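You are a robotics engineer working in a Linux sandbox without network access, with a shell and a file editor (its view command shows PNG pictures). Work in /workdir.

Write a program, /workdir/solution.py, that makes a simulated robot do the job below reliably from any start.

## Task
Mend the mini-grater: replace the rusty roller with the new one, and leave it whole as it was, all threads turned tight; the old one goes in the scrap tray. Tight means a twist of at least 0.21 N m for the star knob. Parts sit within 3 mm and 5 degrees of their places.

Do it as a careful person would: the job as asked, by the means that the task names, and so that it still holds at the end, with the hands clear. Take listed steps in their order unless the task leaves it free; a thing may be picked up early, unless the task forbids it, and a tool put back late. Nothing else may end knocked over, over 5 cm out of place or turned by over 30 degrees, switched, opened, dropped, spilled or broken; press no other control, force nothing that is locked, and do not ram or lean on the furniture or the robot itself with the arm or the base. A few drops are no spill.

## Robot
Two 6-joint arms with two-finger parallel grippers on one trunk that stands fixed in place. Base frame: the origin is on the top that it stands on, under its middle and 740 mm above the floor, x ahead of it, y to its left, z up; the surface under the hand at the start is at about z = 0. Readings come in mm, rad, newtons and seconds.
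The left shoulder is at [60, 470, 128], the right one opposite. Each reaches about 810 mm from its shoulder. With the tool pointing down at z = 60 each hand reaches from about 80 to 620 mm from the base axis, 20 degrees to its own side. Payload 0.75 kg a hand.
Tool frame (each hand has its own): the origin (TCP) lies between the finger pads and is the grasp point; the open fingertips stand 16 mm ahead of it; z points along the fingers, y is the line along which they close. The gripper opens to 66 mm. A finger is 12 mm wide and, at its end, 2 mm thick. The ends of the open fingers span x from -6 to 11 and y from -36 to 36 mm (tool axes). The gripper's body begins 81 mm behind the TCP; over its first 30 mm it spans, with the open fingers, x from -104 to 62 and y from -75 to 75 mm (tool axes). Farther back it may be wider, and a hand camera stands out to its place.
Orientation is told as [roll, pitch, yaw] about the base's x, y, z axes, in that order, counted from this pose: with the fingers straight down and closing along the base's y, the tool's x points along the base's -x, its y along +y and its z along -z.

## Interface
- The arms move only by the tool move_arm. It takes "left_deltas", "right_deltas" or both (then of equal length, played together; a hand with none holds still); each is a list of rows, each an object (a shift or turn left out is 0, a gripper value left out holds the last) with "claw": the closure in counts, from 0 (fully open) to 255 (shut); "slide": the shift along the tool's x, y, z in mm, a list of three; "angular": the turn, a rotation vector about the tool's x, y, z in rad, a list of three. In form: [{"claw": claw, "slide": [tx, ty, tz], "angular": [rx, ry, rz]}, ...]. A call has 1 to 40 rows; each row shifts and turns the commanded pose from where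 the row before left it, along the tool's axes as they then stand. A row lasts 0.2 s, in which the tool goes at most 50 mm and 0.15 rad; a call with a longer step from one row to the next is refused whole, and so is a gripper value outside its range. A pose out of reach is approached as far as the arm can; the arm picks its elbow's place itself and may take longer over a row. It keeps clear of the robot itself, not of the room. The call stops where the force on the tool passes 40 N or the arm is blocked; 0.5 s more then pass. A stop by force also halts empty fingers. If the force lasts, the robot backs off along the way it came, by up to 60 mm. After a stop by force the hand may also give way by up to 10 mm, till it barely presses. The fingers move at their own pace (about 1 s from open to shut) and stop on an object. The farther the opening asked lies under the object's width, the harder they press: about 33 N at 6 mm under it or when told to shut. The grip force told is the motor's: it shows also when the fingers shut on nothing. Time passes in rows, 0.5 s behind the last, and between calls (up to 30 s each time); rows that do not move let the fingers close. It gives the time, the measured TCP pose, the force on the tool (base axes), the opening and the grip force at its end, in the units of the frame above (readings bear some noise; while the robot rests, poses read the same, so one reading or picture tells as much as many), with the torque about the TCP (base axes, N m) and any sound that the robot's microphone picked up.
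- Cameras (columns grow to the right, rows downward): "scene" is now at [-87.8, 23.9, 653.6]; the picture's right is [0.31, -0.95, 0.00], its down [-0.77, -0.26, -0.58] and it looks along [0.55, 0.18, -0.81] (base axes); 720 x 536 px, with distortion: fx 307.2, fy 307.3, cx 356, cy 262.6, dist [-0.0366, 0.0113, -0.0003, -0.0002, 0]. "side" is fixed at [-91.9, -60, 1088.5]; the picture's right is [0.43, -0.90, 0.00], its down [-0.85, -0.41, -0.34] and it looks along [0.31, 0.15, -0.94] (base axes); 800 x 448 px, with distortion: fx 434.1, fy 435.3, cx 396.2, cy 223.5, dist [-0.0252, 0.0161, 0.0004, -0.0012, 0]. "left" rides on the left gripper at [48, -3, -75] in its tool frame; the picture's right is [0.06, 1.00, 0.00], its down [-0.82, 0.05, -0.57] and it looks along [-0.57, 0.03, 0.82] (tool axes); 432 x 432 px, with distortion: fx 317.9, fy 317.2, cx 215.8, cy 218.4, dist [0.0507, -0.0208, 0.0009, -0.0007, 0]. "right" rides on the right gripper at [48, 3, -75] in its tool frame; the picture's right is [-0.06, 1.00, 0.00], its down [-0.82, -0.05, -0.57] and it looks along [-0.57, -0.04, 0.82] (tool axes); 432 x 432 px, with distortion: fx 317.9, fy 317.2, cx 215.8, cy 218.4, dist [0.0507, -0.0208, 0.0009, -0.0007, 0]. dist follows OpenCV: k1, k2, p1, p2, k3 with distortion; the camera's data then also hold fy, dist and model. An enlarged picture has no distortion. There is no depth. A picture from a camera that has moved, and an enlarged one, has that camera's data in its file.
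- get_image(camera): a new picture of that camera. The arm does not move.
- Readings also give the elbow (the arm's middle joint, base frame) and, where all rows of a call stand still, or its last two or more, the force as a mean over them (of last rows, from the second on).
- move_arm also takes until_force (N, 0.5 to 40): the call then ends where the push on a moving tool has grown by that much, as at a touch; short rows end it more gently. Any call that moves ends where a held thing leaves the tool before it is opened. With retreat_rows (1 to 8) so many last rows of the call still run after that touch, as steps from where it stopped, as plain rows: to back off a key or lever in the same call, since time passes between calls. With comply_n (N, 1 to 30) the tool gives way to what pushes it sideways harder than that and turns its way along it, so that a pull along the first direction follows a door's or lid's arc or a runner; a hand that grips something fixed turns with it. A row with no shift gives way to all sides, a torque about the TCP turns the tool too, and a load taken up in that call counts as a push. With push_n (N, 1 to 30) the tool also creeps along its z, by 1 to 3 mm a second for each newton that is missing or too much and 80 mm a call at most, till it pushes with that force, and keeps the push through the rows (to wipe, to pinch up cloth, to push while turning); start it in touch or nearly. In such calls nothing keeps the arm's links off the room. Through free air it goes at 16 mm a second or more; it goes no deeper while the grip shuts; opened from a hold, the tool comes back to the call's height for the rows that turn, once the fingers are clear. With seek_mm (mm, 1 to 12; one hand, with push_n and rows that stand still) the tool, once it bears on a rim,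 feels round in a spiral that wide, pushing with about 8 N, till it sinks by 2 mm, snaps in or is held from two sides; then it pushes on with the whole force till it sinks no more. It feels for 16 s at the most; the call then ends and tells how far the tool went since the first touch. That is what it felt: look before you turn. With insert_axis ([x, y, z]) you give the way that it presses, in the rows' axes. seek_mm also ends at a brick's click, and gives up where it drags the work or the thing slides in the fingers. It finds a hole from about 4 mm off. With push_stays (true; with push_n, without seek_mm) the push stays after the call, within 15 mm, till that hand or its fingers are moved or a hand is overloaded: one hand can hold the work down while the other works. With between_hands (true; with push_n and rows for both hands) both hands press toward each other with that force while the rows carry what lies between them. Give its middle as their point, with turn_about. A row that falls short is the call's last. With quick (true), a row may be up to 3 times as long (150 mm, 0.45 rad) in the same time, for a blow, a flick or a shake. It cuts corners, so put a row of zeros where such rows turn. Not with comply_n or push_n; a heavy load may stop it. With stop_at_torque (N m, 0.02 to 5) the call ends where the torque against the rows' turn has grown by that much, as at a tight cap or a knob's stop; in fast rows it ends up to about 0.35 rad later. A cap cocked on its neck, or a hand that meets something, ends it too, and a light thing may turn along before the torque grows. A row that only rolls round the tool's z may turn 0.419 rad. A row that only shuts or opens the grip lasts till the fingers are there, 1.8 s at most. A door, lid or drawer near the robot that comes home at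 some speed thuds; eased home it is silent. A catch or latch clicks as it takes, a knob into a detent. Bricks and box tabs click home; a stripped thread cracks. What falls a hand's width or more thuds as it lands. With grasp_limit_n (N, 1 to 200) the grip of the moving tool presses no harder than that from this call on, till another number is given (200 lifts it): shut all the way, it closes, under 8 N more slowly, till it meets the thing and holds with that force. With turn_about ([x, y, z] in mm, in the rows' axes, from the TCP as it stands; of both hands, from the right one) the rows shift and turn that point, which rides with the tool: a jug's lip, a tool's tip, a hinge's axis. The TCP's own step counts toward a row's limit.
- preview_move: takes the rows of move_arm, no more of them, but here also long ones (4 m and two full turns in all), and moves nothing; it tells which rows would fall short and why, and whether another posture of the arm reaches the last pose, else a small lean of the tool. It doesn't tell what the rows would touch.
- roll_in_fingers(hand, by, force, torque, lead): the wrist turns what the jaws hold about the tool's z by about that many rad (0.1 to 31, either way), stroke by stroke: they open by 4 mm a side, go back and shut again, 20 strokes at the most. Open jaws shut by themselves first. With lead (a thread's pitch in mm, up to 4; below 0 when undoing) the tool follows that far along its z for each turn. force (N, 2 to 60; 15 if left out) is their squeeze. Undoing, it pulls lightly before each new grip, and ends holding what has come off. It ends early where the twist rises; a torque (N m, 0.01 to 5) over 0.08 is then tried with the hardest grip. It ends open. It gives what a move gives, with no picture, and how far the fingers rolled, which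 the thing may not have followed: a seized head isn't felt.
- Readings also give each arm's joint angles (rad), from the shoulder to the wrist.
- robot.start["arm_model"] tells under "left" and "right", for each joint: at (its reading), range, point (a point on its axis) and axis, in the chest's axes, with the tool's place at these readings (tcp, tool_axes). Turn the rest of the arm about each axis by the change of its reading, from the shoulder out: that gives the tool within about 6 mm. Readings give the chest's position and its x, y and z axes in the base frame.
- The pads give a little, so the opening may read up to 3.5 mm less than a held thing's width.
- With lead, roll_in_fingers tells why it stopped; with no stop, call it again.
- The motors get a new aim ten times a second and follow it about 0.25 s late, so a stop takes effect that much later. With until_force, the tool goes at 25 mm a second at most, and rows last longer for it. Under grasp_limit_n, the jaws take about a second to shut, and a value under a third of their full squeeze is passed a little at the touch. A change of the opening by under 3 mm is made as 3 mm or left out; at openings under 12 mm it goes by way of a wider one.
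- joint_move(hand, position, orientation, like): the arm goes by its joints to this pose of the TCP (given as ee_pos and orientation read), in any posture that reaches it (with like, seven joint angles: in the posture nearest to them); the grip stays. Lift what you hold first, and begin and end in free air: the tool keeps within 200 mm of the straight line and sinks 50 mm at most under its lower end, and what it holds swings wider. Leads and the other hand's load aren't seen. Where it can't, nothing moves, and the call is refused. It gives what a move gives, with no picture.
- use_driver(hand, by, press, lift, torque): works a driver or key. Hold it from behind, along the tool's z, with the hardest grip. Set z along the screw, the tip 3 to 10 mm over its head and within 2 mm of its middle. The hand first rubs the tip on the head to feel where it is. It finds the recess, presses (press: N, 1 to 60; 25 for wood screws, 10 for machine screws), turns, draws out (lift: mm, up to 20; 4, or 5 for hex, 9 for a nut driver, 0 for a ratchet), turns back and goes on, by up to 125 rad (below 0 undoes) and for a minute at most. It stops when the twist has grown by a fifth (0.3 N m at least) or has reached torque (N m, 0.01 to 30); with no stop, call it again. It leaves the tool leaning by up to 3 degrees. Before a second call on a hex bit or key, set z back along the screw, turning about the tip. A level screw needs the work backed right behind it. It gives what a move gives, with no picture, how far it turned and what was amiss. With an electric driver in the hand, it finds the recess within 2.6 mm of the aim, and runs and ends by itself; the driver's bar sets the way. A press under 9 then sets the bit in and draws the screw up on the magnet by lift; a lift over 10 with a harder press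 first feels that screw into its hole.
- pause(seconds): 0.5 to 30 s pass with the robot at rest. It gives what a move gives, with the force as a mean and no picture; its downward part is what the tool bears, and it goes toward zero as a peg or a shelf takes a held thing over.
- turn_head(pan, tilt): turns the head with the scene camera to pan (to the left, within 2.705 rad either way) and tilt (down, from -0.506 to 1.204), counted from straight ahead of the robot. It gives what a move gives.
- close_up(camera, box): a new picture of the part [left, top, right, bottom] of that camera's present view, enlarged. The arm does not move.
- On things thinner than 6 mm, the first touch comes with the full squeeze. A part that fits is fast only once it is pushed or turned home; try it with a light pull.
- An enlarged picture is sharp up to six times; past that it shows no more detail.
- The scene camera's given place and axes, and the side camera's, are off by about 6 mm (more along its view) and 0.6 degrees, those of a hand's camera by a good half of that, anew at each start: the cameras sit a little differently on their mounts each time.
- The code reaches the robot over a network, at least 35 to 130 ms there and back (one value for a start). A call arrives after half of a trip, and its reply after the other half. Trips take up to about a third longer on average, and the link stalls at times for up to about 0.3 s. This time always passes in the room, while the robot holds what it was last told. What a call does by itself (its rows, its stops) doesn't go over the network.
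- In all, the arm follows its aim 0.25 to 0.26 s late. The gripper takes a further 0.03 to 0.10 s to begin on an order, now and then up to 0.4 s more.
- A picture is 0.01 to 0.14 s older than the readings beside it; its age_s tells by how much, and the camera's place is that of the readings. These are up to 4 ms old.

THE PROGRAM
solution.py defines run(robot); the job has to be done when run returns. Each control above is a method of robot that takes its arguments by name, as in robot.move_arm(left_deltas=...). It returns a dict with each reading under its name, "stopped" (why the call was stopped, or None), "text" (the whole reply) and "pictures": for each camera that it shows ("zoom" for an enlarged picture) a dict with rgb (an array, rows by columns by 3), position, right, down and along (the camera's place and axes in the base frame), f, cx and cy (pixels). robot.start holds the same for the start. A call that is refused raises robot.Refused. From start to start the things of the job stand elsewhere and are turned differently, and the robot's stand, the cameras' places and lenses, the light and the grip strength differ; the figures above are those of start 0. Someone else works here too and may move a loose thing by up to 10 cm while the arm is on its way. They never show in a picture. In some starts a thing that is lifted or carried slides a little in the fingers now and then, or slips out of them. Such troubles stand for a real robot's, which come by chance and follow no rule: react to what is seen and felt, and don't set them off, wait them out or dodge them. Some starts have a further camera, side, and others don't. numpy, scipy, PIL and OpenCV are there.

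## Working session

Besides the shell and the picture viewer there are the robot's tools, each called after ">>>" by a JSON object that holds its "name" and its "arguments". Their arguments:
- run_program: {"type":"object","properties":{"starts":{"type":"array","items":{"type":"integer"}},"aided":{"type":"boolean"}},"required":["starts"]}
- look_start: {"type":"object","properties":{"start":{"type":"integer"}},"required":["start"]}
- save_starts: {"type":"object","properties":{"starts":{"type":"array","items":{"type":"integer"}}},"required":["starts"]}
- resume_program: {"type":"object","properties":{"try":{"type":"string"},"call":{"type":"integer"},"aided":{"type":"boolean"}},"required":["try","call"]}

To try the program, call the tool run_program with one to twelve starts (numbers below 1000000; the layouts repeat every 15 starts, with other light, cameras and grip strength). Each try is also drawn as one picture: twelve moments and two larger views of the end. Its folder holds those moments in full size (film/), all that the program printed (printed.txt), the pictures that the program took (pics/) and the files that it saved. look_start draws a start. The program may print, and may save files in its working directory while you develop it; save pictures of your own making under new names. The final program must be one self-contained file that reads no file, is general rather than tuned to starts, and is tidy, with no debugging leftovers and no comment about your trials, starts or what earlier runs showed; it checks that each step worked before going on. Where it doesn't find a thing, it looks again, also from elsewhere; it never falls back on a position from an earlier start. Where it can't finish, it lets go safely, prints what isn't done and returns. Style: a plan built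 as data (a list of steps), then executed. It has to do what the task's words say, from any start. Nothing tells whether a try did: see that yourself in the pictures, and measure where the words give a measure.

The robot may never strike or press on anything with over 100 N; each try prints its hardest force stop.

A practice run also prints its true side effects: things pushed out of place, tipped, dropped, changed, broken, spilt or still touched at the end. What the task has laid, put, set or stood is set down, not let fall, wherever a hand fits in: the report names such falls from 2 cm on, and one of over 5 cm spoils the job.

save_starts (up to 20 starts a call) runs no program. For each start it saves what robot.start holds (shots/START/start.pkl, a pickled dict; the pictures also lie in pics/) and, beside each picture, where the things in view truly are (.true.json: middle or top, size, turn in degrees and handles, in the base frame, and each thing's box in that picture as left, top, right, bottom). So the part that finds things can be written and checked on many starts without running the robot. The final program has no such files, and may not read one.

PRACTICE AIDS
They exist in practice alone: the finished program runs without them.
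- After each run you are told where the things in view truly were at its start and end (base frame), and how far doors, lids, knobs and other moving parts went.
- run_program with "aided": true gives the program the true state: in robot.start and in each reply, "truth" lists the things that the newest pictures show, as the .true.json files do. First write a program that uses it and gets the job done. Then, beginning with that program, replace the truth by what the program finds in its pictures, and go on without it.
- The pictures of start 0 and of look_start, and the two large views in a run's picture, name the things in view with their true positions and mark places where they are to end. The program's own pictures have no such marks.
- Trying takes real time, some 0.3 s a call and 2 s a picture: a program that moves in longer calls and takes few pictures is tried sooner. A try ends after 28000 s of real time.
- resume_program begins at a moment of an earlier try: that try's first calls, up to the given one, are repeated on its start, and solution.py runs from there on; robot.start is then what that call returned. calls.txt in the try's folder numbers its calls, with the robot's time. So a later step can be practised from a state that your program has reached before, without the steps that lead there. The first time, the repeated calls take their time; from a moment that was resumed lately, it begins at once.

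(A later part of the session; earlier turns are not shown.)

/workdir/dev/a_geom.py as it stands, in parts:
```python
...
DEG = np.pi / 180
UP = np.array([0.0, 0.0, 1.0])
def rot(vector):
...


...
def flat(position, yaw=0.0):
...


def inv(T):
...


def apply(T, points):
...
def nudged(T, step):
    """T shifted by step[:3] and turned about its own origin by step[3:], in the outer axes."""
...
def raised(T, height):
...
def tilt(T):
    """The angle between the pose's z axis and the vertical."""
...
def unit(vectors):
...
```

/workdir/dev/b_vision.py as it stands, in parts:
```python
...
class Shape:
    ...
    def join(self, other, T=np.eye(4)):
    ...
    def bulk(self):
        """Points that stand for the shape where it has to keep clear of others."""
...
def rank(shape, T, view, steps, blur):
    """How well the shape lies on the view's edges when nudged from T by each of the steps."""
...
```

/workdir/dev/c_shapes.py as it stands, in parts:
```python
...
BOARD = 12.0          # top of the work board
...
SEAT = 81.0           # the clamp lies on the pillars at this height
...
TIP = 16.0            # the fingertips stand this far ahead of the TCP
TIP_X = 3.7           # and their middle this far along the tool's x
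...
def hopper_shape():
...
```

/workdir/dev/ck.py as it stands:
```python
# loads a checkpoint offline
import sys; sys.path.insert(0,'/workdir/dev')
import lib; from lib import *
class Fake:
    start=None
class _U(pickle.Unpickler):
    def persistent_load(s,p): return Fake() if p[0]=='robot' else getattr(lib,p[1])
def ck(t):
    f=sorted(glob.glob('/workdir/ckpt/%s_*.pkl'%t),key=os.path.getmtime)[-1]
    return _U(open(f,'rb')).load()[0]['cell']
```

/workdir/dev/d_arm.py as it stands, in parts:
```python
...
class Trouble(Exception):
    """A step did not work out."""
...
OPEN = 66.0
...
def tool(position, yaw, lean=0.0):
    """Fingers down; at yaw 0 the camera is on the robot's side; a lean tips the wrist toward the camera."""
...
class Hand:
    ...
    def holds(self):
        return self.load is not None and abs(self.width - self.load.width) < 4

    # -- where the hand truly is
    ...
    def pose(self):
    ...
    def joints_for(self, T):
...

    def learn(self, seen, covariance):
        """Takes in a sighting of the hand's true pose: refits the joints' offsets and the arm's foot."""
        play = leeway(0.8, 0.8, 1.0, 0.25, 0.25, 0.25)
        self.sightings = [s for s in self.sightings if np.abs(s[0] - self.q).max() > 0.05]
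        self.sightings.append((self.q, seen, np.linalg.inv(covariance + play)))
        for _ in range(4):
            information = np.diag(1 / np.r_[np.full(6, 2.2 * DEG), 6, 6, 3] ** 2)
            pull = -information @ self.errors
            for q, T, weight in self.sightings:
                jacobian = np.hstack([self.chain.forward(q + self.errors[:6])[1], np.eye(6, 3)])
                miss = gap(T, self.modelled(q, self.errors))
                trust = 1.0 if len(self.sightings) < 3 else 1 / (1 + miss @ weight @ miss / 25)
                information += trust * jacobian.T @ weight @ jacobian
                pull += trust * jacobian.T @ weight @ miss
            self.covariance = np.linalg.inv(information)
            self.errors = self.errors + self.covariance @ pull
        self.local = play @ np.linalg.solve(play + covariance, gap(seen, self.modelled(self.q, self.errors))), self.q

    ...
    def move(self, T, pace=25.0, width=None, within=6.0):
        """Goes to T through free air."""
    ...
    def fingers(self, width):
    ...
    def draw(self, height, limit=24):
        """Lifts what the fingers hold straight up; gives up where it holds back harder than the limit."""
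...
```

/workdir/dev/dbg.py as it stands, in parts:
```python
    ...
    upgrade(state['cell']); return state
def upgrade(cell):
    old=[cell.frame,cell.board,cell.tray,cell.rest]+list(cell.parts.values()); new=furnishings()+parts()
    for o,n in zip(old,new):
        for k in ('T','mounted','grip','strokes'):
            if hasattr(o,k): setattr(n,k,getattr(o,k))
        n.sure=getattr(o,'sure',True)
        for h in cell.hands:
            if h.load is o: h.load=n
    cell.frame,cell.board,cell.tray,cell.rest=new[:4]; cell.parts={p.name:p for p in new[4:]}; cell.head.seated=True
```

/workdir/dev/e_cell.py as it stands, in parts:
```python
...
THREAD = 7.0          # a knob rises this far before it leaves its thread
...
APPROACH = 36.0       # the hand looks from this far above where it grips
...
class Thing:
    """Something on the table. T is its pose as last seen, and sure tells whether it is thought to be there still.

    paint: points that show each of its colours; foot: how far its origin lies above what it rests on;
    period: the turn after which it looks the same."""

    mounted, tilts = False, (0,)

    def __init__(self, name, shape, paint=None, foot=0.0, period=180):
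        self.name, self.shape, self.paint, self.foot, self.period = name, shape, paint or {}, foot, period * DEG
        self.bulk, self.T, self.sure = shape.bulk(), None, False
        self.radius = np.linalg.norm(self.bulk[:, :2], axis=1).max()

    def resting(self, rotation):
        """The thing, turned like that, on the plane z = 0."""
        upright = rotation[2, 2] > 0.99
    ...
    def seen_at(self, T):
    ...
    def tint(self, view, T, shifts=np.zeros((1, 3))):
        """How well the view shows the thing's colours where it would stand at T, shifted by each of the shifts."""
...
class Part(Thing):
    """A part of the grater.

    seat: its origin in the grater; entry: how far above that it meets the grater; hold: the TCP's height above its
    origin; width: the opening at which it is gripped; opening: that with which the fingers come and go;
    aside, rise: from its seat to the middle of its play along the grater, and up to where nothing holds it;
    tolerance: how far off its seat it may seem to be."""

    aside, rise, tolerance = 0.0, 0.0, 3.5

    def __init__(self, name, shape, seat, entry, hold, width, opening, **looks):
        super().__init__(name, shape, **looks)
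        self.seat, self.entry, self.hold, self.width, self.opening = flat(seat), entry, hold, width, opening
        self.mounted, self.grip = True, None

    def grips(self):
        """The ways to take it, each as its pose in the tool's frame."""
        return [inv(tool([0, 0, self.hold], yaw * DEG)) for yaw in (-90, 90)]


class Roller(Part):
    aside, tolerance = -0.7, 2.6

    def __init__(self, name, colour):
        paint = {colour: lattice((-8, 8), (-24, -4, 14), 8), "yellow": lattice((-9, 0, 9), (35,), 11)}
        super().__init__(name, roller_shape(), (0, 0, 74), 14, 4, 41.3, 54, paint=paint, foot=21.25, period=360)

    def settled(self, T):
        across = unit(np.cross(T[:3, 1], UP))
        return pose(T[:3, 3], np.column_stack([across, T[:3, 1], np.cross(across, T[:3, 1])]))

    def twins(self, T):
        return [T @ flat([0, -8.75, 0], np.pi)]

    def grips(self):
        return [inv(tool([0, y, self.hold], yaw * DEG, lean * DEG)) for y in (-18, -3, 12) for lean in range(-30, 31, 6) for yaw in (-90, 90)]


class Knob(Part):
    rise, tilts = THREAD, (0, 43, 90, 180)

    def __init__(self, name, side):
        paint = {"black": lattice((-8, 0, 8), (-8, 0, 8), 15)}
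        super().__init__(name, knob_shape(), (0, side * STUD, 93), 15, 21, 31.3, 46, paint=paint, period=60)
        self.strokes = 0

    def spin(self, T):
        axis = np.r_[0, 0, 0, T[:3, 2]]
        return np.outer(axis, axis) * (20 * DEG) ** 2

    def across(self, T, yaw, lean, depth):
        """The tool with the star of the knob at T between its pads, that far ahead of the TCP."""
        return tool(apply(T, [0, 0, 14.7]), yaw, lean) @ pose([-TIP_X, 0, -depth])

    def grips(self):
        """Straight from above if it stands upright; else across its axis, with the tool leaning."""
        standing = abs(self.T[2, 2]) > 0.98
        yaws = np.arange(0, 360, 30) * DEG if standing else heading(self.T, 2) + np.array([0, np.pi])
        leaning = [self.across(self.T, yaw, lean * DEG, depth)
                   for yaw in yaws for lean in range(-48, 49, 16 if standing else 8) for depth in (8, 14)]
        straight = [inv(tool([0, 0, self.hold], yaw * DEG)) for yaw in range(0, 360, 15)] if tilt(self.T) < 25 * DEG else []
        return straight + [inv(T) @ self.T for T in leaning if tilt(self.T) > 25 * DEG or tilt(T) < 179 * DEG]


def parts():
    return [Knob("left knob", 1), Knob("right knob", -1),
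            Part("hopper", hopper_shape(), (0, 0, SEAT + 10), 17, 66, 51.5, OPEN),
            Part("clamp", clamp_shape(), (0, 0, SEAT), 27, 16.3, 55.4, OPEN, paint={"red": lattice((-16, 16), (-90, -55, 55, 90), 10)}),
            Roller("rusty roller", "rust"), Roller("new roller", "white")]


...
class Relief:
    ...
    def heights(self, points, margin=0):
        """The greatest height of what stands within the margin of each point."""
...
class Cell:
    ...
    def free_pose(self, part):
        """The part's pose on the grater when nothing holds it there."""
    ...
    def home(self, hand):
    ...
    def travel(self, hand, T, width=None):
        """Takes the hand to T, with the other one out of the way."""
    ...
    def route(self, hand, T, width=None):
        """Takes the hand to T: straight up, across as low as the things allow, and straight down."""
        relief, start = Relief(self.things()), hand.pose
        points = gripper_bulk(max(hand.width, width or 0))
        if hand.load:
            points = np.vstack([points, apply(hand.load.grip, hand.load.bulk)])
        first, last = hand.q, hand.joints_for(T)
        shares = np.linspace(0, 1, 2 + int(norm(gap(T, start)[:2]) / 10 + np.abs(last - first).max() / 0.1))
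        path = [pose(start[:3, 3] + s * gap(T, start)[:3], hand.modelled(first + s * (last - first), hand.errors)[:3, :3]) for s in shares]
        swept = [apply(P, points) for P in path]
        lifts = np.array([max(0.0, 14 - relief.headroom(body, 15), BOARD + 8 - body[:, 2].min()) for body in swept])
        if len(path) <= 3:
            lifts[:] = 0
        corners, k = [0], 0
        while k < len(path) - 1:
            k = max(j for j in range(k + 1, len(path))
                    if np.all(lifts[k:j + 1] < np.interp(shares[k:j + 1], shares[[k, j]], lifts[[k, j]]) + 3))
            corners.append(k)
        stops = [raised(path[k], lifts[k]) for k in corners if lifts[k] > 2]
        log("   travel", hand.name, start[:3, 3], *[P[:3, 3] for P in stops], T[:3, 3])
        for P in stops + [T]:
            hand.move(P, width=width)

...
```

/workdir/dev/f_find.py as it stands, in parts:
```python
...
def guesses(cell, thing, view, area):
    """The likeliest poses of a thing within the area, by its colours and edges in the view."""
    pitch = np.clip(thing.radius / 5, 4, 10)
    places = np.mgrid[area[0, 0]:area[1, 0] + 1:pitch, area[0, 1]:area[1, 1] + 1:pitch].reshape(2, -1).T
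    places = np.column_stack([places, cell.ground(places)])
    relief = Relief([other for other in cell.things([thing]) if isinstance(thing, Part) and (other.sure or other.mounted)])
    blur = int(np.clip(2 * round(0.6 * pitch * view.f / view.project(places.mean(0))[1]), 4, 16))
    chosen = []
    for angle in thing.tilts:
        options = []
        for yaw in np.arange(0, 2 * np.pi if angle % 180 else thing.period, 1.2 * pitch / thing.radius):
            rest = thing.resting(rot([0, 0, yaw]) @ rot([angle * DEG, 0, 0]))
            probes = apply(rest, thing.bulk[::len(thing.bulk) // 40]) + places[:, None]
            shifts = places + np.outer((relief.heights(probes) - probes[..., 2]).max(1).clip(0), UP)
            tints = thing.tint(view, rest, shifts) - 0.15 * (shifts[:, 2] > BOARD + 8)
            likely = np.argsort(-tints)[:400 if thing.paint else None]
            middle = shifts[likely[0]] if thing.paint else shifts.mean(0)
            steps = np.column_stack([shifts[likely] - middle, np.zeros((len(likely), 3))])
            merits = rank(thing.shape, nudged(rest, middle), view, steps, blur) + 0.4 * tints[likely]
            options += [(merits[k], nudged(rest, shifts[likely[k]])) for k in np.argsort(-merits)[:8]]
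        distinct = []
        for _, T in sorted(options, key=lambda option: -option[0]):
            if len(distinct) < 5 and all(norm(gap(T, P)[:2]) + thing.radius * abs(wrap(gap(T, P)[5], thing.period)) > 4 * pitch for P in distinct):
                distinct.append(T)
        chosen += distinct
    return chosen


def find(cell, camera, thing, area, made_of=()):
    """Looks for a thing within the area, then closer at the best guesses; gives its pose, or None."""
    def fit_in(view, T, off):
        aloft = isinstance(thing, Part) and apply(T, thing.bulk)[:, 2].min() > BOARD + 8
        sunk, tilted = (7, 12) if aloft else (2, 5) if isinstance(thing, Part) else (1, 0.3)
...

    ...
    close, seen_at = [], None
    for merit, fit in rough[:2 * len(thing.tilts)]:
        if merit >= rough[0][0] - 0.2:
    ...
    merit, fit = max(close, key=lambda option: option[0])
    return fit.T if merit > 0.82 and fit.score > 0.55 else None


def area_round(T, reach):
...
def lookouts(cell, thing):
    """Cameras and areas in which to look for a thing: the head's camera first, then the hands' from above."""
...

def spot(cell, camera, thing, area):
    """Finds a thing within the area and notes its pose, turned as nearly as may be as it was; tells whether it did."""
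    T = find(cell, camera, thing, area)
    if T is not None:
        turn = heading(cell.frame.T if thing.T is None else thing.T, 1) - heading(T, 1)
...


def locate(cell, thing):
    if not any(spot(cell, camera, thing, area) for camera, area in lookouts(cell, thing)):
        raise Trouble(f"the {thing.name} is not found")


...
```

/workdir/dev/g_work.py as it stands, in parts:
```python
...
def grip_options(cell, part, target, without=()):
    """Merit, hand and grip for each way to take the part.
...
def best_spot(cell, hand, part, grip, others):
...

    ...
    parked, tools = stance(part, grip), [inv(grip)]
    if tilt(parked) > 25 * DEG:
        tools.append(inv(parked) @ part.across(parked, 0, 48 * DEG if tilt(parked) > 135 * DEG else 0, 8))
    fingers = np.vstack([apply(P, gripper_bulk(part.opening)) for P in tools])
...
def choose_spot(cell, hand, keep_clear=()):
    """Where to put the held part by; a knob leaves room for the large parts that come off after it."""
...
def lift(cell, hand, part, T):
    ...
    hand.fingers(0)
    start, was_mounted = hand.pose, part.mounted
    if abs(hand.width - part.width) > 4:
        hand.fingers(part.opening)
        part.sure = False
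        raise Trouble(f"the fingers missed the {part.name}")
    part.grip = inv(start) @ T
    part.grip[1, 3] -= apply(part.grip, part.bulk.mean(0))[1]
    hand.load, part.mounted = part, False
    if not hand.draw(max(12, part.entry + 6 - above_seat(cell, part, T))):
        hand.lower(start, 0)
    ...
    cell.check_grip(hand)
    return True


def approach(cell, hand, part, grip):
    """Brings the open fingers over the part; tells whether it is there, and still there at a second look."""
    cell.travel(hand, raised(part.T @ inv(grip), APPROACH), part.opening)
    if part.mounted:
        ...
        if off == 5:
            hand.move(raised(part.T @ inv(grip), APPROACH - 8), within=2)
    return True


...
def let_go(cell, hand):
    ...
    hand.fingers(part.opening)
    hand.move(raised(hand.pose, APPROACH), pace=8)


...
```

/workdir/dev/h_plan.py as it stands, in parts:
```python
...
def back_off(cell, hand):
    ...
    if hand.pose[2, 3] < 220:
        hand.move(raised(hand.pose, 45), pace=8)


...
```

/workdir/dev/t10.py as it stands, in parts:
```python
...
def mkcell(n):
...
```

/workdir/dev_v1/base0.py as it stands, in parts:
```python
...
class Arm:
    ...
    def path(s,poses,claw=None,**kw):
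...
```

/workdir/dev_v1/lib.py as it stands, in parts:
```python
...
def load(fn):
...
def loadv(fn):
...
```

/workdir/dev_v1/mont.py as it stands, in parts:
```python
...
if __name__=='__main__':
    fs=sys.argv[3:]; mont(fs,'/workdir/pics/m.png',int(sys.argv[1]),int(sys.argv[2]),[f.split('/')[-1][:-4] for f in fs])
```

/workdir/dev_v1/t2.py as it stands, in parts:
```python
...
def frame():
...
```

```bash
cd /workdir; grep -c "left the tool" runs/*/trace.txt | grep -v ":0"; ls runs | tr '\n' ' '; echo; grep -E "^==|Trouble|find|grip choice|travel" runs/039_start121/printed.txt | sed -n '25,110p' | cut -c1-190
```

```text
runs/039_start113/trace.txt:3
runs/039_start114/trace.txt:1
runs/039_start121/trace.txt:3
runs/039_start123/trace.txt:1
002_start6 003_start6 004_start3 004_start6 005_start3 006_start0 006_start15 007_start0 007_start1 007_start2 007_start3 008_start0 009_start0 010_start1 011_start1 012_start1 013_start1 014_start1 015_start1 016_start0 017_start0 018_start0 019_start0 020_start1 021_start0 022_start21 022_start3 022_start4 023_start3 024_start3 025_start3 026_start3 027_start3 028_start0 029_start0 030_start0 031_start0 032_start0 033_start0 034_start1 034_start11 034_start13 034_start3 034_start4 034_start8 035_start1 035_start4 035_start5 036_start1 036_start2 036_start3 036_start4 036_start6 036_start7 037_start4 038_start100 038_start101 038_start102 038_start103 038_start104 038_start105 038_start106 038_start107 038_start108 038_start109 038_start110 038_start111 039_start112 039_start113 039_start114 039_start115 039_start116 039_start117 039_start118 039_start119 039_start120 039_start121 039_start122 039_start123 
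   travel left [270.1   39.66 140.01] [270.1   39.66 159.24] [225.38   1.44 123.02] [206.22 -14.94  99.82] [193.44 -25.86  62.31]
== call 257 t 603.6 v 32 take off the right knob
   grip choice hopper left 1.48 2 0 0 [ 0.  0. 66.]
   travel left [193.67 -25.29  69.96] [193.67 -25.29  83.38] [202.37  -7.67 116.28] [231.37  51.08 192.56] [260.37 109.83 196.11] [269.06 127.45 196.02] [269.06 127.45 193.  ]
   travel left [268.37 128.16 181.34] [412.67 140.33 172.43] [428.7  141.68 160.38] [460.77 144.39 105.02]
== call 288 t 641.4 v 36 take off the hopper
   grip choice clamp left 1.25 2 0 0 [ 0.   0.  16.3]
   travel left [459.4  145.3  117.33] [459.4  145.3  120.15] [269.06 127.45 133.3 ]
   travel left [268.36 128.38 131.79] [268.36 128.38 136.71] [317.24 243.23 136.3 ] [332.52 279.13 123.91] [372.24 372.45  57.66]
Trouble: the clamp slipped out of the fingers.
== call 307 t 665.6 v 38 trouble
   travel left [318.22 241.64 183.78] [300. 330. 280.]
   find clamp [0.68 0.52 0.47 0.45 0.42] [  0.55   0.55 535.    22.7 ] [  0.45   0.41 377.    32.69]
   find clamp [0.64 0.62 0.61 0.58 0.51] [  0.54   0.5  300.    56.26] [  0.43   0.77 128.    18.41]
   find clamp [0.59 0.55 0.5  0.47 0.45] [  0.48   0.78 106.    14.15] [  0.37   0.29 503.    21.69]
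   find clamp [0.76 0.61 0.48 0.47 0.42] [  0.6    0.6  432.    25.17] [  0.56   0.57 350.    14.81]
   find clamp [0.65 0.5  0.48 0.48 0.4 ] [  0.51   0.51 533.    22.87] [  0.4    0.32 503.    19.07]
   find clamp [0.71 0.67 0.47 0.45 0.45] [  0.57   0.57 428.    25.92] [  0.54   0.54 533.    22.72]
   find clamp [0.68 0.41 0.4  0.37 0.32] [  0.83   0.75 330.    52.95]
Trouble: no hand gets at the clamp.
== call 310 t 671.1 v 66 trouble
   find clamp [0.48 0.45 0.41 0.34 0.31] [  0.49   0.55 254.    14.33] [  0.39   0.39 435.    22.73]
   find clamp [0.62 0.61 0.6  0.57 0.52] [  0.42   0.33 310.    55.64] [  0.45   0.8  123.    18.79]
   find clamp [0.63 0.56 0.51 0.49 0.48] [  0.45   0.78 131.    17.81] [  0.35   0.28 501.    22.42]
   find clamp [0.51 0.42 0.38 0.32 0.3 ] [  0.39   0.32 503.    17.96] [ 0.42  0.79 93.   17.71]
   find clamp [0.62 0.48 0.47 0.45 0.38] [  0.53   0.53 533.    22.67] [  0.42   0.42 452.    22.8 ]
   find clamp [0.59 0.41 0.41 0.4  0.32] [  0.46   0.44 298.    43.27] [  0.43   0.58 205.    13.4 ]
   find clamp [0.71 0.67 0.47 0.45 0.44] [  0.56   0.56 521.    23.21] [  0.54   0.53 533.    22.64]
   find clamp [0.47 0.46 0.46 0.44 0.44] [  0.4    0.33 503.    18.88] [ 0.42  0.8  95.   17.56]
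   find clamp [0.53 0.53 0.27 0.27 0.21] [  0.53   0.55 326.    14.73] [  0.49   0.5  421.    30.22]
   find clamp [0.51 0.47 0.43 0.39 0.38] [  0.41   0.38 508.    22.05] [  0.47   0.47 382.    31.05]
   find clamp [0.45 0.43 0.42 0.41 0.36] [  0.39   0.36 536.    27.3 ] [  0.38   0.35 536.    25.57]
   find clamp [0.42 0.41 0.41 0.34 0.3 ] [  0.38   0.35 536.    25.97] [  0.38   0.36 538.    25.73]
   travel left [298.94 328.76 280.04] [305.23 376.61 240.  ]
   find clamp [1.14 1.14 0.66 0.54 0.45] [  1.18   0.95 482.    36.97] [  1.18   0.95 482.    36.98]
   grip choice clamp left 2.18 2 37 37 [ 0.   0.  16.3]
   travel left [306.   377.77 240.76] [307.75 232.19 118.13]
   travel left [308.09 232.25  96.63] [308.09 232.25 122.31] [340.33 312.1   89.01] [364.52 371.99  57.43]
== call 406 t 809.9 v 116 take off the clamp
   grip choice rusty roller left 2.95 77 0 0 [ 0. -3.  4.]
   travel left [362.63 369.8   64.92] [310.18 233.04 136.75] [293.62 189.85 136.84] [268.78 125.07 116.85] [268.78 125.07 114.  ]
   travel left [269.25 124.72 105.63] [269.25 124.72 121.64] [266.37 163.5  147.46] [258.89 264.34 147.53] [249.11 396.21  92.9 ]
   travel left [247.34 393.01  92.11] [245.6  397.02  92.53]
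   travel left [245.18 397.71  92.2 ] [245.93 396.32  72.53]
== call 442 t 852.6 v 122 lay the rusty roller in the scrap tray
   grip choice new roller right 2.47 66 29 1 [ 0. -3.  4.]
   travel left [250.34 395.89  76.52] [250.34 395.89  83.84] [300. 330. 280.]
   travel right [ 299.29 -331.64  279.76] [ 183.17 -164.23   73.07]
   travel right [ 182.11 -166.21   48.14] [241.95  32.74 141.79] [260.16  93.3  139.71] [269.27 123.57 118.79] [269.27 123.57 115.54]
Trouble: the new roller slipped out of the fingers.
== call 457 t 879.8 v 125 trouble
   travel right [203.54 -96.14 127.2 ] [203.54 -96.14 140.03] [ 300. -330.  280.]
   find new roller [1.19 1.17 0.89 0.82 0.49] [  1.16   0.86 244.     0.09] [  0.87   0.64 240.     0.7 ] [  1.16   0.86 244.     0.14] [  0.85   0.63 242.     0.73]
   grip choice new roller left 2.39 87 12 0 [ -0. -18.   4.]
   travel left [300.62 329.82 278.62] [231.23  11.49 138.  ] [210.42 -84.01  80.57] [210.42 -84.01  72.11]
   travel left [210.65 -83.1   48.54] [210.65 -83.1   54.77] [215.7  -66.45  78.39] [239.69  12.63 149.08] [251.05  50.09 144.34] [259.89  79.23 139.42] [268.73 108.36 117.49] [268.73 108.36
== call 511 t 946.2 v 146 put in the new roller
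   grip choice clamp left 3.2 2 0 0 [ 0.   0.  16.3]
   travel left [267.25 106.44 112.32] [267.25 106.44 118.24] [297.   188.09 132.69] [302.67 203.64 132.49] [363.58 370.82  65.27]
Trouble: the clamp slipped out of the fingers.
== call 527 t 969.0 v 148 trouble
   travel left [362.33 372.37  84.82] [300. 330. 280.]
   find clamp [1.35 1.34 1.34 1.15 0.45] [  1.35   0.99 504.     0.2 ] [  1.35   0.99 504.     0.19]
   grip choice clamp left 3.2 2 0 0 [ 0.   0.  16.3]
   travel left [299.32 331.77 278.6 ] [363.03 371.67  62.79]
   travel left [359.17 372.29  44.14] [334.71 305.82 110.46] [315.69 254.13 136.55] [269.48 128.58 149.11]
== call 572 t 1021.8 v 169 put on the clamp
   grip choice hopper left 3.35 2 0 0 [ 0.  0. 66.]
   travel left [269.24 128.76 132.85] [459.91 146.42 119.64] [459.91 146.42 116.63]
   travel left [459.13 146.18  95.25] [435.4  143.83 160.66] [411.66 141.47 177.25] [269.23 127.31 201.29]
== call 610 t 1064.1 v 180 put on the hopper
   grip choice left knob left 3.46 121 0 0 [ 0.  0. 21.]
   travel left [268.53 128.77 197.91] [330.03 188.67 196.24] [441.85 297.59  69.65]
   travel left [440.06 297.74  49.01] [282.61 222.82 147.3 ] [268.3  216.01 152.52]
== call 641 t 1101.9 v 190 put on the left knob
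   travel left [266.52 216.36 153.43] [268.29 215.98 143.  ]
== call 732 t 1356.0 v 193 turn the left knob tight
   grip choice right knob left 3.23 172 0 0 [ 0.  0. 21.]
   travel left [266.86 217.19 146.97] [257.75 186.63 196.  ] [217.68  52.16 196.03] [194.01 -27.3   68.53]
   travel left [193.38 -28.95  45.91] [224.04  -1.58 123.14] [270.04  39.48 159.51] [270.04  39.48 152.68]
== call 785 t 1415.2 v 209 put on the right knob
   travel left [271.88  37.13 159.18] [271.88  37.13 169.91] [269.46  39.98 143.  ]
== call 875 t 1677.8 v 212 turn the right knob tight
   travel left [270.13  41.05 152.6 ] [271.79  57.11 189.38] [272.62  65.13 196.28] [300. 330. 280.]
   find tray [1.07 1.07 0.63 0.49 0.44] [  1.13   0.97 140.     0.85] [  1.13   0.97 140.     0.85]
   travel left [299.17 328.99 278.76] [300. 330. 280.]
```

```bash
cd /workdir; python3 - <<'E'
import glob,re,collections,numpy as np
acc=collections.defaultdict(list)
for f in sorted(glob.glob('runs/03[89]*/printed.txt')):
    for l in open(f):
        if l.startswith('   find '):
            name=l[8:l.index('[')].strip(); g=[np.array(x.split(),float) for x in re.findall(r'\[([^\]]*)\]',l)][1:]
            b=max(g,key=lambda a:a[0]); acc[name].append((b[0],b[1],f[14:17]))
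for k,v in acc.items():
    print(k,len(v),' '.join('%.2f/%.2f(%s)'%x for x in sorted(v) if x[0]>0.75 and x[0]<1.1), '| n>=1.1:',sum(x[0]>=1.1 for x in v))
E
python3 - <<'E'
import pickle,numpy as np
s=pickle.load(open('/workdir/shots/0/start.pkl','rb'))
print(s['arm_model']['right']['range'])
E
grep -h "grip hopper" runs/03[89]*/printed.txt | head -5; cat dev/t10.py | head -40
```

```text
grater 24 1.05/0.79(110) 1.09/0.83(109) | n>=1.1: 22
board 24 1.04/0.78(104) 1.05/0.83(109) 1.07/0.79(112) 1.08/0.83(118) 1.09/0.83(111) 1.09/0.89(122) | n>=1.1: 18
tray 27 1.05/0.96(103) 1.09/0.98(113) | n>=1.1: 25
new roller 33 0.90/0.64(106) 0.90/0.71(106) 0.97/0.82(103) 1.04/0.72(112) 1.05/0.73(101) 1.05/0.75(116) 1.06/0.84(118) 1.07/0.84(117) 1.08/0.84(102) 1.08/0.84(105) 1.09/0.85(103) | n>=1.1: 18
roller rest 24 1.05/0.83(102) 1.05/0.83(109) 1.07/0.80(105) 1.08/0.88(117) 1.09/0.83(120) 1.09/0.88(122) | n>=1.1: 18
left knob 5 0.84/0.81(100) | n>=1.1: 2
clamp 33 0.83/0.75(121) | n>=1.1: 14
hopper 15 0.76/0.56(123) 0.77/0.57(123) 0.78/0.59(123) 0.80/0.61(123) 0.81/0.62(123) 0.82/0.62(123) | n>=1.1: 1
[[-3.05433, 3.05433], [-1.81514, 1.22173], [0.0, 0.0], [0.03491, 3.10669], [-3.05433, 3.05433], [-1.8326, 2.19911], [-3.05433, 3.05433]]
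   grip hopper 51.5 [0.93, 0.93] 290 [ 0.44 -0.04 -0.07  0.31 -0.34 -0.1 ]
   grip hopper 51.5 [0.81, 0.81] 290 [ 0.15  0.62  0.16 -0.35  0.14 -0.04]
   grip hopper 51.5 [0.88, 0.88] 310 [-0.45  0.53  0.79 -0.12 -0.14 -0.13]
   grip hopper 51.5 [0.8, 0.8] 302 [ 0.91 -1.11  7.13  0.39  1.11  0.25]
   grip hopper 51.5 [0.84, 0.84] 304 [ 0.11  0.42  0.18 -0.05  0.04 -0.08]
import sys; sys.path.insert(0,'/workdir/dev')
from lib import *
import time
class R: Refused=KeyError
def truthof(n):
    d={}
    for t in json.load(open(f'/workdir/shots/{n}/pics/000_scene.true.json'))['things']:
        if 'centre' in t: d[t['name']]=t
    return d
def mkcell(n):
    r=R(); r.start=pickle.load(open(f'/workdir/shots/{n}/start.pkl','rb')); cell=Cell(r); t=truthof(n)
    c=t['steel hopper']['centre']; G=flat([c[0],c[1],0])
    cell.frame.seen_at(G); cell.board.seen_at(G@flat([70,0,12])); cell.tray.seen_at(G@flat([-20,270,12])); cell.rest.seen_at(G@flat([0,-250,12]))
    x=t['new roller']; cell.parts['new roller'].seen_at(flat(x['centre'],(x['yaw']+90)*DEG)); cell.things(); return cell
if __name__=='__main__':
  for n in [int(a) for a in sys.argv[1:]] or range(15):
    cell=mkcell(n); G=cell.frame.T; out=[]; t0=time.time()
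    for name in ('left knob','right knob','hopper','clamp'):
        p=cell.parts[name]
        if 'knob' in name: h=nearest_hand(cell,p.T); T=knob_pose(cell,h,p,0); p.grip=inv(T)@cell.free_pose(p)
        else: m,h,p.grip=grip_options(cell,p,None)[0]; T=p.T@inv(p.grip)
        h.q=h.joints_for(T); h.load=p; p.mounted=False
        S=choose_spot(cell,h); p.seen_at(S); h.load=None
        room=Relief(cell.things([p])); out.append('%s %d,%d,%d r%d/%d'%(h.name[0],*gap(S,G)[:2],heading(S)/DEG if 'knob' not in name else 0,room.clearance(apply(S,p.bulk)),room.clearance(apply(S@inv(p.grip),gripper_bulk(p.opening)))))
    for name in ('rusty roller','new roller','clamp','hopper','left knob','right knob'):
        p=cell.parts[name]; tg=raised(cell.tray.T,25) if 'rusty' in name else cell.free_pose(p); m,h,g=grip_options(cell,p,tg)[0]; T=p.T@inv(g); U=tg@inv(g)
        out.append('%s m%.1f l%d r%d'%(h.name[0],m,np.arcsin(T[2,0])/DEG,Relief(cell.things([p])).clearance(apply(T,gripper_bulk(p.opening))))); p.mounted='rusty' not in name; p.T=tg
    print(n,G[1,3],' | '.join(out),'%.0fs'%(time.time()-t0),flush=True)
```

```bash
cd /workdir; cp -r dev dev_v2; python3 - <<'E'
import re
def sub(fn,a,b,n=1):
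    s=open(fn).read(); assert s.count(a)>=1,(fn,a); assert n!=1 or s.count(a)==1,(fn,a,s.count(a)); open(fn,'w').write(s.replace(a,b))
e='dev/e_cell.py'
sub(e,'''    period: the turn after which it looks the same."""

    mounted, tilts = False, (0,)
''','''    period: the turn after which it looks the same; tilts: the turns about its y axis with which it may lie on
    level ground; leans: those about its x axis with which it may lean on something else."""

    mounted, tilts, leans = False, (0,), ()
''')
sub(e,'''    aside, rise, tolerance = 0.0, 0.0, 3.5
''','''    aside, rise, tolerance, leans = 0.0, 0.0, 3.5, (18, 38)
''')
sub(e,'''        self.seat, self.entry, self.hold, self.width, self.opening = flat(seat), entry, hold, width, opening
        self.mounted, self.grip = True, None

    def grips(self):
        """The ways to take it, each as its pose in the tool's frame."""
        return [inv(tool([0, 0, self.hold], yaw * DEG)) for yaw in (-90, 90)]


class Roller(Part):
    aside, tolerance = -0.7, 2.6
''','''        self.seat, self.entry, self.hold, self.width, self.opening = flat(seat), entry, hold, width, opening
        self.mounted, self.grip = True, None

    def grips(self):
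        """The ways to take it, each as its pose in the tool's frame."""
        return [inv(tool([0, 0, self.hold], yaw * DEG)) for yaw in (-90, 90)]

    def pinched(self):
        """In its present grip: the point of it that lies midway between the pads, and their distance."""
        return self.bulk.mean(0), self.width

    def drawn_back(self, T, distance):
        """The tool's pose that far back on its way to a grip at T."""
        return raised(T, distance)


class Hopper(Part):
    """Lying on its side it is too wide for the fingers; then they reach into its mouth and take an end wall."""

    tilts, WALL = (0, 90), 41.05

    def __init__(self):
        super().__init__("hopper", hopper_shape(), (0, 0, SEAT + 10), 17, 66, 51.5, OPEN)

    def on_its_side(self):
        return abs(self.T[2, 0]) > 0.75

    def grips(self):
        if not self.on_its_side():
            return super().grips()
        upper = flat([0, 0, 0], np.pi * (self.T[2, 0] < 0))
        return [inv(upper @ tool([-13, y, 64], yaw * DEG, lean * DEG) @ pose([-TIP_X, 0, -TIP]))
                for y in (-self.WALL, self.WALL) for yaw, lean in ((180, 48), (0, -38))]

    def pinched(self):
        if abs(self.grip[1, 1]) < 0.7:
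            return super().pinched()
        return [0, np.copysign(self.WALL, inv(self.grip)[1, 3]), 64], 2.0

    def drawn_back(self, T, distance):
        return T @ pose([0, 0, -distance]) if self.on_its_side() else raised(T, distance)


class Roller(Part):
    aside, tolerance, leans = -0.7, 2.6, (-22, 22)
''')
sub(e,"    rise, tilts = THREAD, (0, 43, 90, 180)\n","    rise, tilts, leans = THREAD, (0, 43, 90, 180), ()\n")
sub(e,'''    return [Knob("left knob", 1), Knob("right knob", -1),
            Part("hopper", hopper_shape(), (0, 0, SEAT + 10), 17, 66, 51.5, OPEN),
''','''    return [Knob("left knob", 1), Knob("right knob", -1), Hopper(),
''')
sub(e,"stops = [raised(path[k], lifts[k]) for k in corners if lifts[k] > 2]","stops = [hand.within_reach(raised(path[k], lifts[k])) for k in corners if lifts[k] > 2]")
d='dev/d_arm.py'
sub(d,'''        return self.load is not None and abs(self.width - self.load.width) < 4
''','''        width = self.load.pinched()[1]
        return abs(self.width - width) < min(4, 0.75 * width) and "left the tool" not in (self.stopped or "")
''')
sub(d,'''    def learn(self, seen, covariance):''','''    def within_reach(self, T):
        """T, drawn toward the shoulder as far as it takes for the arm to reach it."""
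        inward = unit((self.chain.shoulder - T[:3, 3]) * [1, 1, 0])
        for step in range(0, 100, 10):
            try:
                self.joints_for(nudged(T, step * inward))
            except Trouble:
                continue
            return nudged(T, step * inward)
        return T

    def learn(self, seen, covariance):''')
sub(d,"        return True\n\n\n\nclass Head","        return True\n\n\nclass Head")
f='dev/f_find.py'
s=open(f).read(); a=s.index('    chosen = []\n'); b=s.index('        distinct = []')
s=s[:a]+'''    chosen = []
    for lean, angle in [(0, angle) for angle in thing.tilts] + [(lean, 0) for lean in thing.leans]:
        options = []
        for yaw in np.arange(0, 2 * np.pi if lean or angle % 180 else thing.period, 1.2 * pitch / thing.radius):
            rest = thing.resting(rot([0, 0, yaw]) @ rot([lean * DEG, angle * DEG, 0]))
            probes = thing.bulk[::len(thing.bulk) // 60]
            sunk = relief.heights(apply(rest, probes) + places[:, None]) - apply(rest, probes)[:, 2] - places[:, 2:]
            rise = sunk.max(1).clip(0)
            borne = sunk[:, probes[:, 1] * lean >= 0].max(1) > rise - 12 if lean else np.ones(len(places), bool)
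            shifts = (places + np.outer(rise, UP))[borne]
            if len(shifts) == 0:
                continue
            tints = thing.tint(view, rest, shifts) - 0.15 * (shifts[:, 2] > BOARD + 8)
            likely = np.argsort(-tints)[:400 if thing.paint else None]
            middle = shifts[likely[0]] if thing.paint else shifts.mean(0)
            steps = np.column_stack([shifts[likely] - middle, np.zeros((len(likely), 3))])
            merits = rank(thing.shape, nudged(rest, middle), view, steps, blur) + 0.4 * tints[likely]
            options += [(merits[k], nudged(rest, shifts[likely[k]])) for k in np.argsort(-merits)[:8]]
'''+s[b:]
open(f,'w').write(s)
sub(f,"def find(cell, camera, thing, area, made_of=()):","def find(cell, camera, thing, area, made_of=(), bar=0.82):")
sub(f,"aloft = isinstance(thing, Part) and apply(T, thing.bulk)[:, 2].min() > BOARD + 8","aloft = isinstance(thing, Part) and (apply(T, thing.bulk)[:, 2].min() > BOARD + 8 or abs(T[2, 1]) > 0.2)")
sub(f,"rough[:2 * len(thing.tilts)]","rough[:2 * len(thing.tilts) + len(thing.leans)]")
sub(f,"return fit.T if merit > 0.82 and fit.score > 0.55 else None","return fit.T if merit > bar and fit.score > 0.55 else None")
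sub(f,"def spot(cell, camera, thing, area):","def spot(cell, camera, thing, area, bar=0.82):")
sub(f,"    T = find(cell, camera, thing, area)\n","    T = find(cell, camera, thing, area, bar=bar)\n")
sub(f,"    if not any(spot(cell, camera, thing, area) for camera, area in lookouts(cell, thing)):","    if not any(spot(cell, camera, thing, area, bar) for bar in (0.89, 0.8) for camera, area in lookouts(cell, thing)):")
g='dev/g_work.py'
sub(g,'''    start, was_mounted = hand.pose, part.mounted
    if abs(hand.width - part.width) > 4:
        hand.fingers(part.opening)
        part.sure = False
        raise Trouble(f"the fingers missed the {part.name}")
    part.grip = inv(start) @ T
    part.grip[1, 3] -= apply(part.grip, part.bulk.mean(0))[1]
    hand.load, part.mounted = part, False
''','''    start, was_mounted = hand.pose, part.mounted
    hand.load, part.grip = part, inv(start) @ T
    if not hand.holds():
        hand.load, part.sure = None, False
        hand.fingers(part.opening)
        raise Trouble(f"the fingers missed the {part.name}")
    part.grip[1, 3] -= apply(part.grip, part.pinched()[0])[1]
    part.mounted = False
''')
sub(g,"    cell.travel(hand, raised(part.T @ inv(grip), APPROACH), part.opening)","    cell.travel(hand, part.drawn_back(part.T @ inv(grip), APPROACH), part.opening)")
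sub(g,"hand.move(raised(part.T @ inv(grip), APPROACH - 8), within=2)","hand.move(part.drawn_back(part.T @ inv(grip), APPROACH - 8), within=2)")
sub(g,"    hand.move(raised(hand.pose, APPROACH), pace=8)","    hand.move(part.drawn_back(hand.pose, APPROACH), pace=8)")
sub(g,"    if tilt(parked) > 25 * DEG:\n        tools.append","    if isinstance(part, Knob) and tilt(parked) > 25 * DEG:\n        tools.append")
h='dev/h_plan.py'
sub(h,"        hand.move(raised(hand.pose, 45), pace=8)","        hand.move(hand.within_reach(raised(hand.pose, 45)), pace=8)")
E
grep -n "holds()" dev/[a-h]_*.py; cat > dev/t15.py <<'E'
# which places and turns of a hopper on its side can be taken
import sys; sys.path.insert(0,'/workdir/dev')
from t10 import *
for n in (3,1,4):
    cell=mkcell(n); G=cell.frame.T; p=cell.parts['hopper']; p.mounted=False; cell.parts['left knob'].mounted=cell.parts['right knob'].mounted=False
    cell.parts['left knob'].T=cell.parts['right knob'].T=None; cell.parts['new roller'].T=None
    print('layout',n,G[:2,3])
    for x,y in ((83,-190),(95,-260),(95,190),(100,260),(185,0),(-100,0),(0,170),(0,-170)):
        out=[]
        for yaw in (0,20,90,160,180,200,270,340):
            p.T=nudged(p.resting(rot([0,0,yaw*DEG])@rot([0,np.pi/2,0])),[0,0,12]); p.T[:2,3]=G[:2,3]+[x,y]-p.T[:2,2]*37
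            o=grip_options(cell,p,cell.free_pose(p)); r='-'
            if o:
                m,h,g=o[0]; p.grip=g; h.load=p
                try: choose_spot(cell,h); r='%s%d'%(h.name[0],len(o))
                except Trouble: r='nospot'
                h.load=None
            out.append(r)
        print((x,y),out,flush=True)
E
OMP_NUM_THREADS=1 timeout 560 python3 dev/t15.py
```

```text
dev/d_arm.py:205:        if self.load and not self.holds():
dev/e_cell.py:316:        if not hand.holds():
dev/g_work.py:140:    if not hand.holds():
layout 3 [265. -30.]
(83, -190) ['r2', 'r1', '-', 'r2', 'r2', 'r2', 'r4', 'r4']
(95, -260) ['r3', 'r2', 'r1', 'r2', 'r4', 'r3', 'r4', 'r4']
(95, 190) ['l1', 'l4', 'l4', 'l2', 'l2', '-', '-', '-']
(100, 260) ['l2', 'l4', 'l2', '-', 'l1', '-', 'l1', 'l1']
(185, 0) ['-', '-', 'l2', '-', '-', '-', 'r2', '-']
(-100, 0) ['-', '-', 'l2', 'r8', 'r8', 'r6', 'r2', '-']
(0, 170) ['-', 'l1', '-', 'l4', 'l2', 'l2', '-', 'l1']
(0, -170) ['r2', 'r2', '-', 'r2', 'r2', 'r4', '-', 'r2']
layout 1 [265. 120.]
(83, -190) ['-', '-', '-', 'r4', 'r2', 'r4', 'r4', 'r2']
(95, -260) ['r1', '-', 'l1', 'r2', 'r6', 'r4', 'r4', 'r4']
(95, 190) ['l1', 'l4', 'l4', 'l2', 'l2', '-', '-', 'l1']
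(100, 260) ['l3', 'l4', 'l2', '-', 'l1', '-', 'l1', 'l2']
(185, 0) ['-', '-', 'l2', '-', '-', '-', 'r1', '-']
(-100, 0) ['-', '-', 'l2', 'l4', 'l6', 'l8', 'l3', '-']
(0, 170) ['-', 'l1', '-', 'l3', 'l2', 'l1', '-', 'l1']
(0, -170) ['r2', '-', '-', 'r4', 'r4', 'r6', '-', 'r2']
layout 4 [265. -80.]
(83, -190) ['r3', 'r1', '-', 'r2', 'r2', 'r2', 'r4', 'r4']
(95, -260) ['r3', 'r2', 'r1', 'r2', 'r4', 'r2', 'r2', 'r4']
(95, 190) ['l1', 'l3', 'l4', 'l2', 'l2', '-', '-', '-']
(100, 260) ['l1', 'l4', 'l2', '-', 'l1', '-', 'r1', '-']
(185, 0) ['-', '-', 'l2', '-', '-', '-', 'r2', '-']
(-100, 0) ['-', '-', 'l2', 'r8', 'r6', 'r6', 'r2', '-']
(0, 170) ['-', 'l1', '-', 'l6', 'l2', 'l4', '-', 'l1']
(0, -170) ['r2', 'r1', '-', 'r2', 'r2', 'r4', '-', 'r2']
```

```bash
cd /workdir; cat > dev/t16.py <<'E'
import sys; sys.path.insert(0,'/workdir/dev')
from ck import *
import time
src=open('/workdir/dev/dbg.py').read(); exec(src[src.index('def upgrade'):],lib.__dict__)
def test(t,run,name,wide,close,reach=140):
    cell=ck(t); lib.upgrade(cell); p=cell.parts[name]
    for h in cell.hands: h.q=h.joints_for(cell.home(h))
    seq=[wide]
    def view(around=None):
        v=loadv('/workdir/runs/%s/v%03d.pkl'%(run,seq.pop(0) if seq else close)); v.T=v.told@cell.head.mount; view.last=v; return v
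    cell.head.view=view
    t0=time.time(); T=find(cell,cell.head,p,area_round(p.T,reach),bar=0)
    tr=view.last.d['truth']; tr=tr['things'] if isinstance(tr,dict) else tr
    print(time.time()-t0, apply(T,(p.bulk.max(0)+p.bulk.min(0))/2), tilt(T)/DEG,[ (x['centre'],x['tilt']) for x in tr if name in x['name'] and 'centre' in x])
    if T is not None:
        p.seen_at(T); print([(round(m,2),h.name,round(180-tilt(T@inv(g))/DEG)) for m,h,g in grip_options(cell,p,cell.free_pose(p))])
    return draw(view.last,[(p.shape,T)])
if __name__=='__main__':
    a=test('800.4','039_start123','hopper',78,78)
    print(open('/workdir/runs/039_start121/calls.txt').read().split('\n')[305:325])
    b=test('665.6','039_start121','clamp',46,46)
    cv2.imwrite('/workdir/pics/m.png',np.hstack([a,cv2.resize(b,a.shape[1::-1])]))
E
OMP_NUM_THREADS=1 python3 dev/t16.py
```

```text
   find hopper [1.14 0.9  0.85 0.8  0.77] [  1.14   0.94 242.    90.9 ]
10.24240493774414 [ 350.84 -168.26   49.16] 90.89670707478454 [([348.0, -169.0, 49.0], 90)]
[(np.float64(2.08), 'right', 43), (np.float64(1.29), 'right', 53)]
['306 663.9 s move_arm', '307 665.6 s move_arm', '308 665.8 s close_up', '309 667.6 s move_arm', '310 671.1 s move_arm', '311 671.3 s close_up', '312 672.2 s close_up', '313 672.9 s close_up', '314 673.7 s close_up', '315 674.5 s close_up', '316 675.1 s close_up', '317 675.9 s close_up', '318 676.7 s close_up', '319 679.3 s close_up', '320 680.3 s close_up', '321 681.1 s close_up', '322 684.2 s close_up', '323 685.1 s close_up', '324 685.9 s close_up', '325 688.6 s close_up']
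   find clamp [0.3 0.3 0.3 0.3 0.3] [0.3 0.  0.  0. ] [0.3 0.  0.  0. ] [0.3 0.  0.  0. ] [0.3 0.  0.  0. ]Traceback (most recent call last):
  File "/workdir/dev/t16.py", line 21, in <module>
    b=test('665.6','039_start121','clamp',46,46)
  File "/workdir/dev/t16.py", line 14, in test
    print(time.time()-t0, apply(T,(p.bulk.max(0)+p.bulk.min(0))/2), tilt(T)/DEG,[ (x['centre'],x['tilt']) for x in tr if name in x['name'] and 'centre' in x])
                          ~~~~~^^^^^^^^^^^^^^^^^^^^^^^^^^^^^^^^^^^
  File "/workdir/dev/a_geom.py", line 37, in apply
    return np.asarray(points, float) @ T[:3, :3].T + T[:3, 3]
                                       ~^^^^^^^^
TypeError: 'NoneType' object is not subscriptable
```

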